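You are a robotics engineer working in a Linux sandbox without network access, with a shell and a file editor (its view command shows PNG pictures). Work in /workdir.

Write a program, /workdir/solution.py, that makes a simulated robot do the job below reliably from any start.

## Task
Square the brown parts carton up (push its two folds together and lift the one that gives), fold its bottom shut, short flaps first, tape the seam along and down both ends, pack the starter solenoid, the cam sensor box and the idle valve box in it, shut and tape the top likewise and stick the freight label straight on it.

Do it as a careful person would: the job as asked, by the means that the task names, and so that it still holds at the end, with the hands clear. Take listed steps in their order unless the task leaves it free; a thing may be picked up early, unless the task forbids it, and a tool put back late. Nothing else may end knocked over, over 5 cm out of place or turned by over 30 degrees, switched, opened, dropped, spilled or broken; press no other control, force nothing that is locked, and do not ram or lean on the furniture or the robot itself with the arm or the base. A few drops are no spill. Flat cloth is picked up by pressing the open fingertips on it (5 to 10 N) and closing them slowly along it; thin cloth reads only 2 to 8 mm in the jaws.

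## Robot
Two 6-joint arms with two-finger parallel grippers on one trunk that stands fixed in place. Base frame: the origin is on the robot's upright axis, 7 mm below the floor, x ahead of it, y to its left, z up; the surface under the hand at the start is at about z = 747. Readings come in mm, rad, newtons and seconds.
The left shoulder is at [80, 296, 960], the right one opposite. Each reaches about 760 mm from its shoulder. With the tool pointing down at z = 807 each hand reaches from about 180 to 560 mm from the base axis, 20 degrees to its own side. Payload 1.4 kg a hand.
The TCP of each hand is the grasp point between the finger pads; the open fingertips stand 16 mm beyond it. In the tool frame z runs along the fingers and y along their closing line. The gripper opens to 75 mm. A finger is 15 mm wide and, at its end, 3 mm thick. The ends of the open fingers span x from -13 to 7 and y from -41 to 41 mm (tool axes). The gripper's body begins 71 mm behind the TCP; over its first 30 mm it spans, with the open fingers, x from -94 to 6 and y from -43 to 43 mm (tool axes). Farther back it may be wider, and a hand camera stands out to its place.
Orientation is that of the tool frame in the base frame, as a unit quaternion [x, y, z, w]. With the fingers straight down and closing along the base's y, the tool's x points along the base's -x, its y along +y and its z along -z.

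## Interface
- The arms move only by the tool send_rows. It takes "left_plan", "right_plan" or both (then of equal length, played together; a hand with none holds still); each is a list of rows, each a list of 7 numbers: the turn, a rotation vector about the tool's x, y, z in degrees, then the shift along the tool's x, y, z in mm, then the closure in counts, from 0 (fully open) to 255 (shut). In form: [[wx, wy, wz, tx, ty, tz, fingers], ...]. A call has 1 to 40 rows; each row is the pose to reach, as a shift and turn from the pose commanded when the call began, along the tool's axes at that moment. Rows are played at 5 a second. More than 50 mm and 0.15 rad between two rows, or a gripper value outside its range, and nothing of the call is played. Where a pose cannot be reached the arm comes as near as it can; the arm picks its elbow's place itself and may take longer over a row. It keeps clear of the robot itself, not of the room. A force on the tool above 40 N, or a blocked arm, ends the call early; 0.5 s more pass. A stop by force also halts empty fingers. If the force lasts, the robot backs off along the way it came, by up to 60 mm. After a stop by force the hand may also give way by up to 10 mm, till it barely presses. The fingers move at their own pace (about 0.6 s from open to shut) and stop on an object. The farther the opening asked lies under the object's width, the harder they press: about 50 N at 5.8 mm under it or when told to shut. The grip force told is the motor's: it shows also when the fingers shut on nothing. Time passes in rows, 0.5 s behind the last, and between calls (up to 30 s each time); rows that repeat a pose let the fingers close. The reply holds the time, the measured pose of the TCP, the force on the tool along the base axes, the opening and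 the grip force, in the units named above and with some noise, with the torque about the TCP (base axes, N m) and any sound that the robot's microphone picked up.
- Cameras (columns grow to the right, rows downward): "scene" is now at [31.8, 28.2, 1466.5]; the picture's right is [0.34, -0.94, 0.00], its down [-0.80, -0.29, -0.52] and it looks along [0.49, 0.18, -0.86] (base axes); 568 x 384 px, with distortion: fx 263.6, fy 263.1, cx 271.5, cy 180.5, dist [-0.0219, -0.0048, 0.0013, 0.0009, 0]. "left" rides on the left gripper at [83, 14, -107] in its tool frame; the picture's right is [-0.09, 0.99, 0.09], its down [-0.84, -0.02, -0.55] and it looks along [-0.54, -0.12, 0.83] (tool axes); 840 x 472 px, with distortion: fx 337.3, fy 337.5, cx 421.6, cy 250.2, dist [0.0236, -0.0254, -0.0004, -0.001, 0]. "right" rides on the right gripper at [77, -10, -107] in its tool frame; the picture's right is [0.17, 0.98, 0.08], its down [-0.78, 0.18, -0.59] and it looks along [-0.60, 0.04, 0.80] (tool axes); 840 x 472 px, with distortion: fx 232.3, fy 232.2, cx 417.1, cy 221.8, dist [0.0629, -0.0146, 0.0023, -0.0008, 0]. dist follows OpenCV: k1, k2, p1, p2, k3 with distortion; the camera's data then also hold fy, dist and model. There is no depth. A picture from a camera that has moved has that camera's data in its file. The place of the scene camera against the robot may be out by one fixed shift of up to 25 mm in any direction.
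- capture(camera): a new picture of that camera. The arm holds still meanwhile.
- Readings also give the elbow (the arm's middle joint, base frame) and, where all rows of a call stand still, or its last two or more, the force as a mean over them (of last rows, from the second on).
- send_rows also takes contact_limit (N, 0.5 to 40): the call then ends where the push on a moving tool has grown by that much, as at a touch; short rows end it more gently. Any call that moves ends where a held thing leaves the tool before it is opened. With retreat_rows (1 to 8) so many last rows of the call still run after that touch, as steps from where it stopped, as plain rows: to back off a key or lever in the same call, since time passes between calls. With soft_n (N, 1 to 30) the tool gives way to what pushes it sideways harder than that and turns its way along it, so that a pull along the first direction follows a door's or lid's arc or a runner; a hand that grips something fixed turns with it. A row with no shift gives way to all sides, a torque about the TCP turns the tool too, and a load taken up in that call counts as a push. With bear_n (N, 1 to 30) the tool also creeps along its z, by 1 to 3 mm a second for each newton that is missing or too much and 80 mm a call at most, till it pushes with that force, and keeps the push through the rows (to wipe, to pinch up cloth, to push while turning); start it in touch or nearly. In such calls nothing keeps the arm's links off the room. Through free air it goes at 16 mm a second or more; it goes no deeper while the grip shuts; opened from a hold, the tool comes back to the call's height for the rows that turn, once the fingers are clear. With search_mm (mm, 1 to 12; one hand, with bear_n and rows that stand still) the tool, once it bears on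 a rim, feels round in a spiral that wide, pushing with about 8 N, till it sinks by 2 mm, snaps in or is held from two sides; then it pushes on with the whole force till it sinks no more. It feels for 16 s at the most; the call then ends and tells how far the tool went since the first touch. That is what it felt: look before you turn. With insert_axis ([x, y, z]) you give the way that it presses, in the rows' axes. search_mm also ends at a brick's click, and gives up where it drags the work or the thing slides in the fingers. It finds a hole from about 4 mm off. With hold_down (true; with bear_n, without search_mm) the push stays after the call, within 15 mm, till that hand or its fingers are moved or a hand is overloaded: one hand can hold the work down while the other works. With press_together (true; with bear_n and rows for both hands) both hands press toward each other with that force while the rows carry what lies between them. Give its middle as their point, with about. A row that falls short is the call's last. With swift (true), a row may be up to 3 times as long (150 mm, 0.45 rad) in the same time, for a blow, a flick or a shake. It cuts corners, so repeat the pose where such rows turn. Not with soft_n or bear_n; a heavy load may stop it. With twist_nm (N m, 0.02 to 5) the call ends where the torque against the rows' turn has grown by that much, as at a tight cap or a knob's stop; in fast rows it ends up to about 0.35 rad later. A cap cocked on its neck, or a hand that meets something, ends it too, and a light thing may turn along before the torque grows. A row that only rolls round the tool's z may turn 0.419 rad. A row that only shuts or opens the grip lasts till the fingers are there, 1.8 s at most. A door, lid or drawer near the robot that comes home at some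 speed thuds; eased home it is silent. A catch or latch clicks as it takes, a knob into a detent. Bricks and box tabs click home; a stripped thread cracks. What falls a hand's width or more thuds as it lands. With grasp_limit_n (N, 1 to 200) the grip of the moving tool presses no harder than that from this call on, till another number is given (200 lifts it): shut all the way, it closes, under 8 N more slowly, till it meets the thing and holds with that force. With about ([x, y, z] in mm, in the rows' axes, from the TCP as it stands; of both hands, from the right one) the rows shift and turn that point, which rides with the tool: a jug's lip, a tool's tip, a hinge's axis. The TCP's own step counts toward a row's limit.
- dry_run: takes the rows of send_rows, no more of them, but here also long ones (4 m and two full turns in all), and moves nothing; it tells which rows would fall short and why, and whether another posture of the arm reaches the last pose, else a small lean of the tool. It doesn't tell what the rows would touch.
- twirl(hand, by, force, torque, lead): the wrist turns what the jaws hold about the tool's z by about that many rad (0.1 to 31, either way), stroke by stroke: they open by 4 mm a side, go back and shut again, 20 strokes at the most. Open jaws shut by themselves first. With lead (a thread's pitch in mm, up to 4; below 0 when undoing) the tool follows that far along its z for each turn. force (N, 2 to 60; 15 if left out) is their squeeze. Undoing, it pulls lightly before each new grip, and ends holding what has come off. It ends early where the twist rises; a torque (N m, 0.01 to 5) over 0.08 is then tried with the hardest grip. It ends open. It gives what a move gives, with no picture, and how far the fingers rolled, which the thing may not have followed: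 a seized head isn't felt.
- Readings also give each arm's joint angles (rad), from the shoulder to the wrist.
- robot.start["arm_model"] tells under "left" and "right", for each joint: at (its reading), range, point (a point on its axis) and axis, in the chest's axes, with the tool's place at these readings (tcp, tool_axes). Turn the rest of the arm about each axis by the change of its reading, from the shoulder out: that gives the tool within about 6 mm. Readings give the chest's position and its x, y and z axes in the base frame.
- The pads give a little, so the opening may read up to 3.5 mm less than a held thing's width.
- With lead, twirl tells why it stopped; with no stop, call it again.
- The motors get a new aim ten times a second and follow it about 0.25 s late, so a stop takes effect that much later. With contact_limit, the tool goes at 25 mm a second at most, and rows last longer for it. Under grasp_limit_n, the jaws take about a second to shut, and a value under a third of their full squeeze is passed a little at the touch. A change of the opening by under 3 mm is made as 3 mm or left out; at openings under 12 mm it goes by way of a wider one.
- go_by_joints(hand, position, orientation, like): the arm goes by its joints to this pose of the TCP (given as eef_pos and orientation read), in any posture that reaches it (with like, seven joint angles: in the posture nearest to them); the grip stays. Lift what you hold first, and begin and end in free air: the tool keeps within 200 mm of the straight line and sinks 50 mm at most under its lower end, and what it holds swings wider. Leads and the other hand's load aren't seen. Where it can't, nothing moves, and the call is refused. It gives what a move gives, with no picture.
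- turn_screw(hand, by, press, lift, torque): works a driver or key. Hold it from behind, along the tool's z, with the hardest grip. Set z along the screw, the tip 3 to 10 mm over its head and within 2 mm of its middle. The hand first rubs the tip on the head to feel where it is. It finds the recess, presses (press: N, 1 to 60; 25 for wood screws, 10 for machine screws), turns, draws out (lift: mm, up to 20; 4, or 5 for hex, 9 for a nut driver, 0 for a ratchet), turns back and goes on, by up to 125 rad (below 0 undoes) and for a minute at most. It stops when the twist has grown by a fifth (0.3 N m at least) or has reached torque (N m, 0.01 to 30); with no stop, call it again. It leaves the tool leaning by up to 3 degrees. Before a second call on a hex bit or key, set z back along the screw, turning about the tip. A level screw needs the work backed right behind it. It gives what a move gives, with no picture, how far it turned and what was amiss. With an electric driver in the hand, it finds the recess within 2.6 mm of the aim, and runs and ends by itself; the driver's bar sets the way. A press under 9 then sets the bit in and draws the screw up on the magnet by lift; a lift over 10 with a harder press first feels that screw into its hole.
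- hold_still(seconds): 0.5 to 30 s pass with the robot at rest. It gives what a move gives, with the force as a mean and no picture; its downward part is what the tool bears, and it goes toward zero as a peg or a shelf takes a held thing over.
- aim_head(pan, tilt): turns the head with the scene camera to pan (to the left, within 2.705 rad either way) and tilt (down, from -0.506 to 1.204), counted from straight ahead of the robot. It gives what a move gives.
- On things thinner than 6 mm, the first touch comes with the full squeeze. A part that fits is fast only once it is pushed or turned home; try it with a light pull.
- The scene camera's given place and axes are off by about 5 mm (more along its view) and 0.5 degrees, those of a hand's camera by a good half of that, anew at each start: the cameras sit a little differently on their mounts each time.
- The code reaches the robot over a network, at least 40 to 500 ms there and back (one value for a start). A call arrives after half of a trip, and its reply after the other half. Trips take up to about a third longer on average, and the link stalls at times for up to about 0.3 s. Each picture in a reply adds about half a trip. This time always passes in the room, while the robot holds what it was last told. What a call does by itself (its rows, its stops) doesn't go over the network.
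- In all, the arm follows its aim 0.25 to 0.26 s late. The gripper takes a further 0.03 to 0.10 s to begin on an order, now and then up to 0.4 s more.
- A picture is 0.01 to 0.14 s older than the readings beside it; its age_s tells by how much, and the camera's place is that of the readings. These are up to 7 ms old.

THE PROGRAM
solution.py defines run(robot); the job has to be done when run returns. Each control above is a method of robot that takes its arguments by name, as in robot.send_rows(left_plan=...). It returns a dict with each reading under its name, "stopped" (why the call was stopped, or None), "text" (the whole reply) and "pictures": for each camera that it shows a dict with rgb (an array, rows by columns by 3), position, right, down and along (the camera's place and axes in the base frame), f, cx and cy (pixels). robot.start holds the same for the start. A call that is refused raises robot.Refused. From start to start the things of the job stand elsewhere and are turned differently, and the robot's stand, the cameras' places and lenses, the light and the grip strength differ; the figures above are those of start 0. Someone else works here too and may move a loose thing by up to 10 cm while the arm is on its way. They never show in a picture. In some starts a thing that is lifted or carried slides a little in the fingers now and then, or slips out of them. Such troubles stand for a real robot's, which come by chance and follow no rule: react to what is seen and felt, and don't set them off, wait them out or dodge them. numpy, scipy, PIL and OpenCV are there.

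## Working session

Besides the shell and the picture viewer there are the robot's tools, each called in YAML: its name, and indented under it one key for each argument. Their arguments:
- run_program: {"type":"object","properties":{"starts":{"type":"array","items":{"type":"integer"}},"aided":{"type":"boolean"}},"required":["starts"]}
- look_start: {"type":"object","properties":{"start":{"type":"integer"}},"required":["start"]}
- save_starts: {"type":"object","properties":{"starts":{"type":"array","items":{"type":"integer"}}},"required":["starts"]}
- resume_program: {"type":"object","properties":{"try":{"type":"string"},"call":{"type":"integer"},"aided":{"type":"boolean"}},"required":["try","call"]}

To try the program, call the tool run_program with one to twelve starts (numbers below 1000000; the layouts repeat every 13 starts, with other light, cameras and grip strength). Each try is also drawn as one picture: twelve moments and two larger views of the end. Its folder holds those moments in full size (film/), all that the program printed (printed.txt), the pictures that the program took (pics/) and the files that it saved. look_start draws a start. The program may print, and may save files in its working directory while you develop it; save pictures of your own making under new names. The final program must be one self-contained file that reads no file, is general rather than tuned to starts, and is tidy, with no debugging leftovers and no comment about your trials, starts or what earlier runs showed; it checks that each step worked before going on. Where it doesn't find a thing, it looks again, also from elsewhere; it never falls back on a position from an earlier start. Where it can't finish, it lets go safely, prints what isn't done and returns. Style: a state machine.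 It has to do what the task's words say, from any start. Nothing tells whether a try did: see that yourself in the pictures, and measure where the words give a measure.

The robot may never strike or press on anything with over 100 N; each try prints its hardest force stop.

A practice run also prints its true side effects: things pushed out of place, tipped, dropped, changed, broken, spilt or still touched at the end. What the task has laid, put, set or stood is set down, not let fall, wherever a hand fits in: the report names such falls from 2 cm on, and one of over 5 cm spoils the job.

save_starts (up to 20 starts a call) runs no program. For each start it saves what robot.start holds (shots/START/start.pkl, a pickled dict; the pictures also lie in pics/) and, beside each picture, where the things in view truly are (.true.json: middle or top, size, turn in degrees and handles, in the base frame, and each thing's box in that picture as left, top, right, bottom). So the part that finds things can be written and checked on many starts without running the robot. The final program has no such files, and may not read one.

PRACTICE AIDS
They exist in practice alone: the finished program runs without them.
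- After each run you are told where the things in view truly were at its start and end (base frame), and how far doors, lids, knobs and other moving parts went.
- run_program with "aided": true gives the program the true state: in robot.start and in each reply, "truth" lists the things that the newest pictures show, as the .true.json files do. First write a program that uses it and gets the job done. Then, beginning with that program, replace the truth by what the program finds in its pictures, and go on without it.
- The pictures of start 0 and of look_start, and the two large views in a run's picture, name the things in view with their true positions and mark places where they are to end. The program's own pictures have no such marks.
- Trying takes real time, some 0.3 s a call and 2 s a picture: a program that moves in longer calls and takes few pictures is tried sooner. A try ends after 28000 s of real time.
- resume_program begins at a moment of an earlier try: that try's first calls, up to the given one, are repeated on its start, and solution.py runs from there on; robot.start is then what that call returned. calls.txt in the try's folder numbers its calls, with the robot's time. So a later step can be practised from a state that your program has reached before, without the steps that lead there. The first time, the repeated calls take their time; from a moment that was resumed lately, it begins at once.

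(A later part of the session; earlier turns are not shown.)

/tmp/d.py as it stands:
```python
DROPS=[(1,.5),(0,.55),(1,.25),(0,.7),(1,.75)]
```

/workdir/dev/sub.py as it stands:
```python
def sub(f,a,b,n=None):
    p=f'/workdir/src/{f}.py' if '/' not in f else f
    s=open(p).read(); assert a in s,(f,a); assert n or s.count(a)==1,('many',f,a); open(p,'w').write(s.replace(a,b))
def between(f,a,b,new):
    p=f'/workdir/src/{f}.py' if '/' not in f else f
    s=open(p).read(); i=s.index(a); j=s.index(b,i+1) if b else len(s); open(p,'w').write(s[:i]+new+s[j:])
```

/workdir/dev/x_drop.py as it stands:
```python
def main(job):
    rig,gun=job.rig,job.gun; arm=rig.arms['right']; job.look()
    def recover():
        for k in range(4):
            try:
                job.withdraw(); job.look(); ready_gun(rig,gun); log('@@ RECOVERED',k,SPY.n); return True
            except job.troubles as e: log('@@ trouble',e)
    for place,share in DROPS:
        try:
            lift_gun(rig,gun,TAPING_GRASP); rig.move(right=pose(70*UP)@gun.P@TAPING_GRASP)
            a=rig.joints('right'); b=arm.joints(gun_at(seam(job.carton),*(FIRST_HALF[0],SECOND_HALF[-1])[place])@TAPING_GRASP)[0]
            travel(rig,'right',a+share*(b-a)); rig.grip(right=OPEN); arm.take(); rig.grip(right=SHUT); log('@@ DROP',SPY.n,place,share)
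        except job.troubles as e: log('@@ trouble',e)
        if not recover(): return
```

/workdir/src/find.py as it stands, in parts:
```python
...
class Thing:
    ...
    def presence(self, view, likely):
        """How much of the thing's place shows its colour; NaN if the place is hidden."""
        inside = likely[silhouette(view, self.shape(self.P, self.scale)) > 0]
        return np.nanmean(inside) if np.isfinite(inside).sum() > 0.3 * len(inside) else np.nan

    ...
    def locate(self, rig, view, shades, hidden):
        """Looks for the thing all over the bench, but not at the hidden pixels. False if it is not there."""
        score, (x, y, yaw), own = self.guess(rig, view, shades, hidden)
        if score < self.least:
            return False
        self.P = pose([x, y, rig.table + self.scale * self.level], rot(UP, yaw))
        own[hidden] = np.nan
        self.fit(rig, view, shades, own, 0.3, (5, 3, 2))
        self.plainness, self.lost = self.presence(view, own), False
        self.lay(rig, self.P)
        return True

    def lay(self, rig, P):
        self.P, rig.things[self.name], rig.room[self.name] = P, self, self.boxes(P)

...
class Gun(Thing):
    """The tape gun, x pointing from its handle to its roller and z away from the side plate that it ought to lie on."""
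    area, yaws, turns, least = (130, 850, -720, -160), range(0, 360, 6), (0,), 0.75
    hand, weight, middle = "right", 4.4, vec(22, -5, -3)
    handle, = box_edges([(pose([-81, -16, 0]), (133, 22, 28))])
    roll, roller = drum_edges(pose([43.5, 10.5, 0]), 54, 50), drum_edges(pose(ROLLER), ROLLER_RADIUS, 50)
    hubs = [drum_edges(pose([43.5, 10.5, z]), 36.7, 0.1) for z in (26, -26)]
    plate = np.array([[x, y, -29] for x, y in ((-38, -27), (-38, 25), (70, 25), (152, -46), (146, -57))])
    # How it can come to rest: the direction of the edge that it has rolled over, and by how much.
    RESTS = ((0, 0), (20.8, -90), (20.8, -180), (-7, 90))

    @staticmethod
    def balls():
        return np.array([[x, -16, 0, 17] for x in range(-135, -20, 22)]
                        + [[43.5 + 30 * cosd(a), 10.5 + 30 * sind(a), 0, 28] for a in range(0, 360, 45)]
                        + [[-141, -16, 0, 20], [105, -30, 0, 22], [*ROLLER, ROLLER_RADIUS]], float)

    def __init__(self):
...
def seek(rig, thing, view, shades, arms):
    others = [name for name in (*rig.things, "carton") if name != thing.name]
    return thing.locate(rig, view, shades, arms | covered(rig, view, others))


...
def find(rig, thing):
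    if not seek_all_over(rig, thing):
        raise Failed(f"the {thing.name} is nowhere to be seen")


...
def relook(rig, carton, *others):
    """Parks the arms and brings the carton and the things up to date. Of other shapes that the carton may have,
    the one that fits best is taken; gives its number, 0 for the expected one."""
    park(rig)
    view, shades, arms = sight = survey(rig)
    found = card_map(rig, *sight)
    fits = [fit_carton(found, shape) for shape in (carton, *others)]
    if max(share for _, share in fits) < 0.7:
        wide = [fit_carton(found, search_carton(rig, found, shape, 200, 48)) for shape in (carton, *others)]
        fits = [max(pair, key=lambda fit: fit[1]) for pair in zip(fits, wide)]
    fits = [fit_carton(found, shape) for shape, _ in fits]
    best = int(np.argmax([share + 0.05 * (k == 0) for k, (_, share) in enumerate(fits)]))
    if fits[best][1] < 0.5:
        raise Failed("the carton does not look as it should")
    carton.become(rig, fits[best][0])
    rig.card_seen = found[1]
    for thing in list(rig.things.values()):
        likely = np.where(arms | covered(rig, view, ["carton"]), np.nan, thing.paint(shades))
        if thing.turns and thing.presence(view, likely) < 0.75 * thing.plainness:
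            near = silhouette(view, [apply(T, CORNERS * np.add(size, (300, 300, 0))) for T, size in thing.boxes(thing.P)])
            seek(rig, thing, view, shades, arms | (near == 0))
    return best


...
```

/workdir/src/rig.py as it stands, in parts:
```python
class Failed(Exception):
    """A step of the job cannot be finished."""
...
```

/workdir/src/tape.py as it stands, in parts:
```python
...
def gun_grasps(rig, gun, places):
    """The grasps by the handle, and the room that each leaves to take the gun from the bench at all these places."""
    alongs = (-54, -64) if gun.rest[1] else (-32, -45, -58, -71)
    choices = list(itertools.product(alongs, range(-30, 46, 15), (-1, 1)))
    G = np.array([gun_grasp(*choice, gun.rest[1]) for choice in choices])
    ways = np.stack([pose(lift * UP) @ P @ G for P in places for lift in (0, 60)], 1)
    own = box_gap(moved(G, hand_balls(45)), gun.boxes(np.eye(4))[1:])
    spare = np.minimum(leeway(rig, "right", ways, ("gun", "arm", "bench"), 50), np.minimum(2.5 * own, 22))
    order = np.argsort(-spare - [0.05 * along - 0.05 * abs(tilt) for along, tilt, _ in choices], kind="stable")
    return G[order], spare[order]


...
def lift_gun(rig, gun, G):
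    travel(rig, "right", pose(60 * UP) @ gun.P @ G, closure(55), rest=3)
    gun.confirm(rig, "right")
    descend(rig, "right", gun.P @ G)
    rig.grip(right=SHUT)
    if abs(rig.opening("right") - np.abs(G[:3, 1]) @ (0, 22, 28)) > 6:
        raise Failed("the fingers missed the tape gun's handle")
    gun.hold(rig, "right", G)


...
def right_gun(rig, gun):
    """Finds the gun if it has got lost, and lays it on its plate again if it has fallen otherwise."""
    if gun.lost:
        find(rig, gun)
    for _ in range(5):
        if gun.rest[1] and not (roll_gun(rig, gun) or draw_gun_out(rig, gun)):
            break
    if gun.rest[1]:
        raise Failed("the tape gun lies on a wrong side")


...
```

View /tmp/m.jpg

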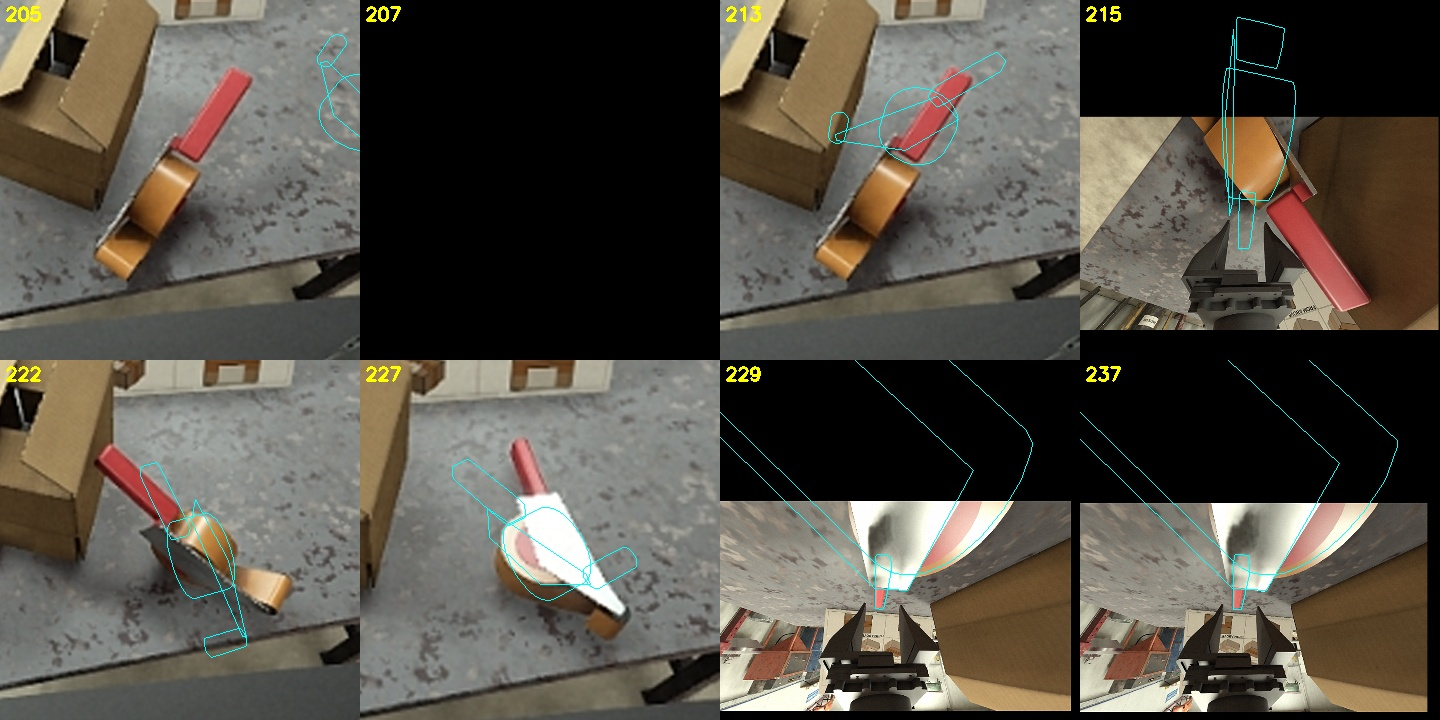

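```bash
cd /workdir && cat > /tmp/e.py <<'EOF'
exec(open('/workdir/dev/sub.py').read())
sub('find','RESTS = ((0, 0), (20.8, -90), (20.8, -180), (-7, 90))','RESTS = ((0, 0), (20.8, -90), (-15, -90), (-40, -90), (20.8, -180), (-7, 90))')
sub('find','''            self.plainness, self.lost = self.presence(view, own), False
            self.lay(rig, P)''','''            self.plainness, self.lost = 0.0, False
            self.lay(rig, P)''')
sub('find','''        if thing.turns and thing.presence(view, likely) < 0.75 * thing.plainness:''','''        if thing.lost:
            seek(rig, thing, *sight)
        elif thing.turns and thing.presence(view, likely) < 0.75 * thing.plainness:''')
sub('tape','''    if gun.lost:
        find(rig, gun)
    for _ in range(5):''','''    if gun.lost or gun.rest[1]:
        find(rig, gun)
    for _ in range(5):''')
sub('tape','''> 6:
        raise Failed("the fingers missed''','''> 6:
        gun.lost = True
        raise Failed("the fingers missed''')
sub('tape','''    alongs = (-54, -64) if gun.rest[1] else (-32, -45, -58, -71)
    choices = list(itertools.product(alongs, range(-30, 46, 15), (-1, 1)))''','''    alongs, steepest = ((-54, -64), -60) if gun.rest[1] else ((-32, -45, -58, -71), -30)
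    choices = list(itertools.product(alongs, range(steepest, 46, 15), (-1, 1)))''')
EOF
python3 /tmp/e.py && sed -i 's/^cases=.*/cases=[(101,86,205),(101,86,222),(101,86,227),(100,85,328),(100,85,388),(83,6,192),(84,44,231),(99,83,220)]/' /tmp/a.py && python3 /tmp/a.py
```

```text
101 86 205 True (-15, -90) [371 -225 139] [354 -220 137] share 0.97 1.7
101 86 222 True (-15, -90) [385 -180 -135] [366 -183 -129] share 0.39 1.6
101 86 227 True (20.8, -180) [437 -277 -176] [419 -277 -176] share 0.33 1.6
100 85 328 True (20.8, -90) [633 -492 139] [630 -492 138] share 0.63 1.6
100 85 388 True (0, 0) [458 -368 162] [373 -382 166] share 0.0 1.9
83 6 192 True (20.8, -90) [708 -310 174] [711 -308 176] share 0.25 1.6
84 44 231 True (20.8, -180) [765 -543 78] [770 -537 82] share 0.63 1.6
99 83 220 True (0, 0) [475 -636 42] [488 -635 41] share 0.79 1.6
93 66 46 True (0, 0) [408 -537 17] [402 -538 16] share 0.91 1.6
93 67 46 False (0, 0) False [241 -475 2] share 0.15 1.6
93 68 46 True (0, 0) [459 -455 57] [463 -455 56] share 0.79 1.6
93 69 46 True (0, 0) [529 -543 -33] [532 -547 -34] share 0.83 1.6
93 70 46 True (0, 0) [474 -530 -39] [481 -535 -39] share 0.65 1.6
93 74 46 True (0, 0) [381 -547 1] [375 -544 1] share 0.81 1.6
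93 76 46 True (0, 0) [497 -539 41] [512 -533 41] share 0.67 1.7
93 77 46 True (0, 0) [441 -501 -36] [447 -501 -36] share 0.83 1.7
99 78 46 True (0, 0) [538 -384 -37] [550 -391 -38] share 0.7 1.6
99 79 46 True (0, 0) [402 -542 17] [402 -538 16] share 0.87 1.6
99 80 46 False (0, 0) False [241 -475 2] share 0.19 1.6
99 81 46 True (0, 0) [464 -459 57] [463 -455 56] share 0.68 1.6
99 82 46 True (0, 0) [523 -541 -33] [532 -547 -34] share 0.69 1.6
99 83 46 True (0, 0) [468 -528 -39] [481 -535 -39] share 0.73 1.6
99 84 46 True (0, 0) [589 -513 -40] [606 -513 -41] share 0.68 1.6
99 85 46 True (0, 0) [449 -517 43] [454 -516 42] share 0.79 1.5
99 86 46 True (0, 0) [476 -462 -20] [470 -464 -20] share 0.86 1.6
99 87 46 True (0, 0) [384 -546 2] [375 -544 1] share 0.82 1.6
```

View /tmp/m.jpg

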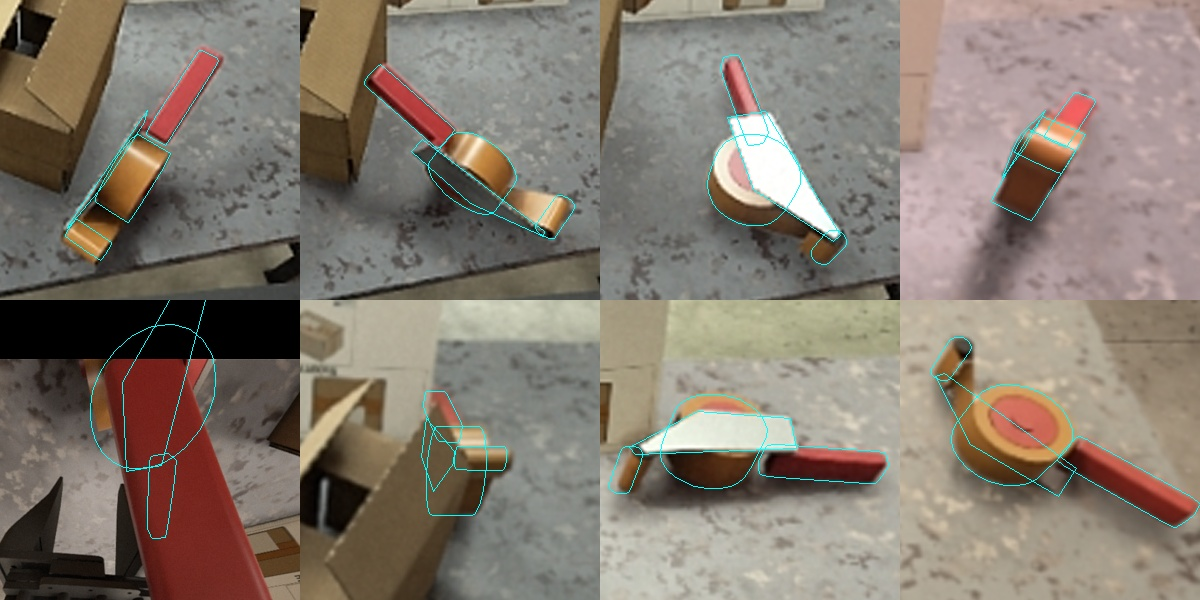

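```bash
cd /workdir && python3 - <<'EOF'
s=open('dev/x_drop.py').read()
s=s.replace("    for place,share in DROPS:","    if globals().get('FIRST'):\n        gun.lost=True\n        if not recover(): return\n    for place,share in DROPS:")
open('dev/x_drop.py','w').write(s)
EOF
printf 'FIRST=1\nDROPS=[(0,.55),(1,.25),(0,.7),(1,.75)]\n' > /tmp/d.py && ./mk runs/101_start86/ck_205.pkl /tmp/d.py dev/x_drop.py
```

```text
(no output)
```

resume_program:
  try: "101_start86"
  call: 205
  aided: true

```text
start 86: the program ran to its end; ended at 924 s after 180 calls; force stops 0; side effects: none; picture: runs/102_start86/film.png
truly, at the start (base frame, mm): brown parts carton middle [378.0, -123.0, 734.0], turned -96.0 degrees; starter solenoid middle [320.0, 281.0, 756.0], turned 68.0 degrees; brown parts carton inside top [334.0, -118.0, 816.0], turned -96.0 degrees; cam sensor box middle [309.0, 148.0, 752.0], turned 46.0 degrees; idle valve box middle [412.0, 137.0, 757.0], turned 110.0 degrees; freight label middle [549.0, 137.0, 808.0], turned -69.0 degrees; brown parts carton left bottom flap middle [295.0, -79.0, 741.0], turned to 0.0 degrees (shut 90.0, open 0.0); label feeder middle [574.0, 146.0, 770.0], turned -69.0 degrees; brown parts carton front bottom flap middle [287.0, -113.0, 734.0], turned to 0.0 degrees (shut 90.0, open 0.0); brown parts carton left wall middle [382.0, -88.0, 741.0], turned to 2.0 degrees (shut 90.0, open 0.0); brown parts carton back bottom flap middle [271.0, -272.0, 744.0], turned to 0.0 degrees (shut 90.0, open 0.0); brown parts carton left top flap middle [469.0, -97.0, 741.0], turned to 0.0 degrees (shut 90.0, open 0.0); brown parts carton front top flap middle [469.0, -132.0, 734.0], turned to 0.0 degrees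 (shut 90.0, open 0.0); brown parts carton back wall middle [362.0, -282.0, 744.0], turned to 178.0 degrees (shut 90.0, open 0.0); brown parts carton back top flap middle [453.0, -291.0, 744.0], turned to 0.0 degrees (shut 90.0, open 0.0)
truly, at the end (base frame, mm): brown parts carton middle [563.0, 63.0, 864.0], turned 162.0 degrees; starter solenoid middle [320.0, 281.0, 756.0], turned 68.0 degrees; brown parts carton inside top [538.0, -15.0, 909.0], turned 162.0 degrees; cam sensor box middle [309.0, 148.0, 752.0], turned 46.0 degrees; idle valve box middle [412.0, 139.0, 757.0], turned 113.0 degrees; freight label middle [549.0, 137.0, 808.0], turned -69.0 degrees; red tape gun middle [423.0, -562.0, 761.0], turned 49.0 degrees; label feeder middle [574.0, 146.0, 770.0], turned -69.0 degrees; brown parts carton right wall middle [423.0, 21.0, 864.0], turned to 87.6 degrees (shut 90.0, open 0.0)
truly, parts that move: brown parts carton left bottom flap turns from 90 (shut) to 0 (open) degrees: 0 at the start, 0 to 90.2 on the way, 88.7 at the end; brown parts carton front bottom flap turns from 90 (shut) to 0 (open) degrees: 0 at the start, 0 to 46.3 on the way, 44.2 at the end; brown parts carton left wall turns from 90 (shut) to 0 (open) degrees: 2 at the start, 2 to 87.7 on the way, 87.6 at the end; brown parts carton back bottom flap turns from 90 (shut) to 0 (open) degrees: 0 at the start, 0 to 90.3 on the way, 47.8 at the end; brown parts carton left top flap turns from 90 (shut) to 0 (open) degrees: 0 at the start, 0 to 0 on the way, 0 at the end; brown parts carton front top flap turns from 90 (shut) to 0 (open) degrees: 0 at the start, 0 to 5.5 on the way, 1.4 at the end; brown parts carton back wall turns from 90 (shut) to 0 (open) degrees: 178 at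 the start, 92.3 to 178 on the way, 92.4 at the end; brown parts carton back top flap turns from 90 (shut) to 0 (open) degrees: 0 at the start, -1.5 to 1.9 on the way, -0.9 at the end
```

```bash
cd /workdir && grep -E '^@@|^!!|fallen|draw_out|roll_gun|END|CRASH|NOTE' runs/102*/log.txt | cut -c1-170
```

```text
208  fallen True (-15, -90) [371 -224 139] T[354 -220 810 137 90]
209  fallen True (-15, -90) [371 -225 139] T[354 -220 810 137 90]
209 roll_gun
209  place roll_gun [560 -480 -80] 20
@@ RECOVERED 0 229
@@ DROP 237 0 0.55
242  fallen True (20.8, -90) [657 -426 123] T[641 -419 782 123 90]
243  fallen True (20.8, -90) [657 -426 123] T[641 -419 782 123 90]
243 roll_gun
243 draw_out
243  place draw_out [-59 -38 0] 27
248  fallen True (20.8, -180) [582 -454 111] T[568 -443 760 113 176]
248 roll_gun
248  place roll_gun [520 -440 -120] 18
259  fallen True (20.8, -90) [511 -443 -119] T[493 -449 782 -120 90]
259 roll_gun
259  place roll_gun [520 -480 -80] 14
@@ RECOVERED 0 270
@@ DROP 278 1 0.25
@@ RECOVERED 0 292
@@ DROP 300 0 0.7
308  fallen True (20.8, -180) [523 -164 139] T[621 -247 810 160 90]
310  fallen True (-15, -90) [643 -250 161] T[621 -247 810 160 90]
311 roll_gun
311 draw_out
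311  place draw_out [-23 -66 0] 27
316  fallen True (20.8, -180) [610 -352 123] T[594 -345 760 124 176]
316 roll_gun
316 draw_out
316  place draw_out [-40 0 0] 22
321  fallen True (20.8, -180) [589 -351 125] T[573 -345 760 126 176]
321 roll_gun
321  place roll_gun [520 -440 -120] 18
332  fallen True (20.8, -90) [519 -443 -124] T[501 -449 782 -125 90]
332 roll_gun
332 draw_out
332  place draw_out [-58 39 0] 29
@@ RECOVERED 0 346
NOTE 353 ['heard: thud']
@@ DROP 354 1 0.75
359  fallen True (20.8, -180) [396 -218 170] T[381 -216 760 169 176]
360  fallen True (20.8, -180) [396 -218 170] T[381 -216 760 169 176]
360 roll_gun
360  place roll_gun [520 -440 -120] 18
371  fallen True (20.8, -90) [523 -445 -125] T[504 -450 782 -125 90]
371 roll_gun
371 draw_out
371  place draw_out [-58 40 0] 29
@@ RECOVERED 0 385
```

```bash
cd /workdir && ./mk
```

```text
(no output)
```

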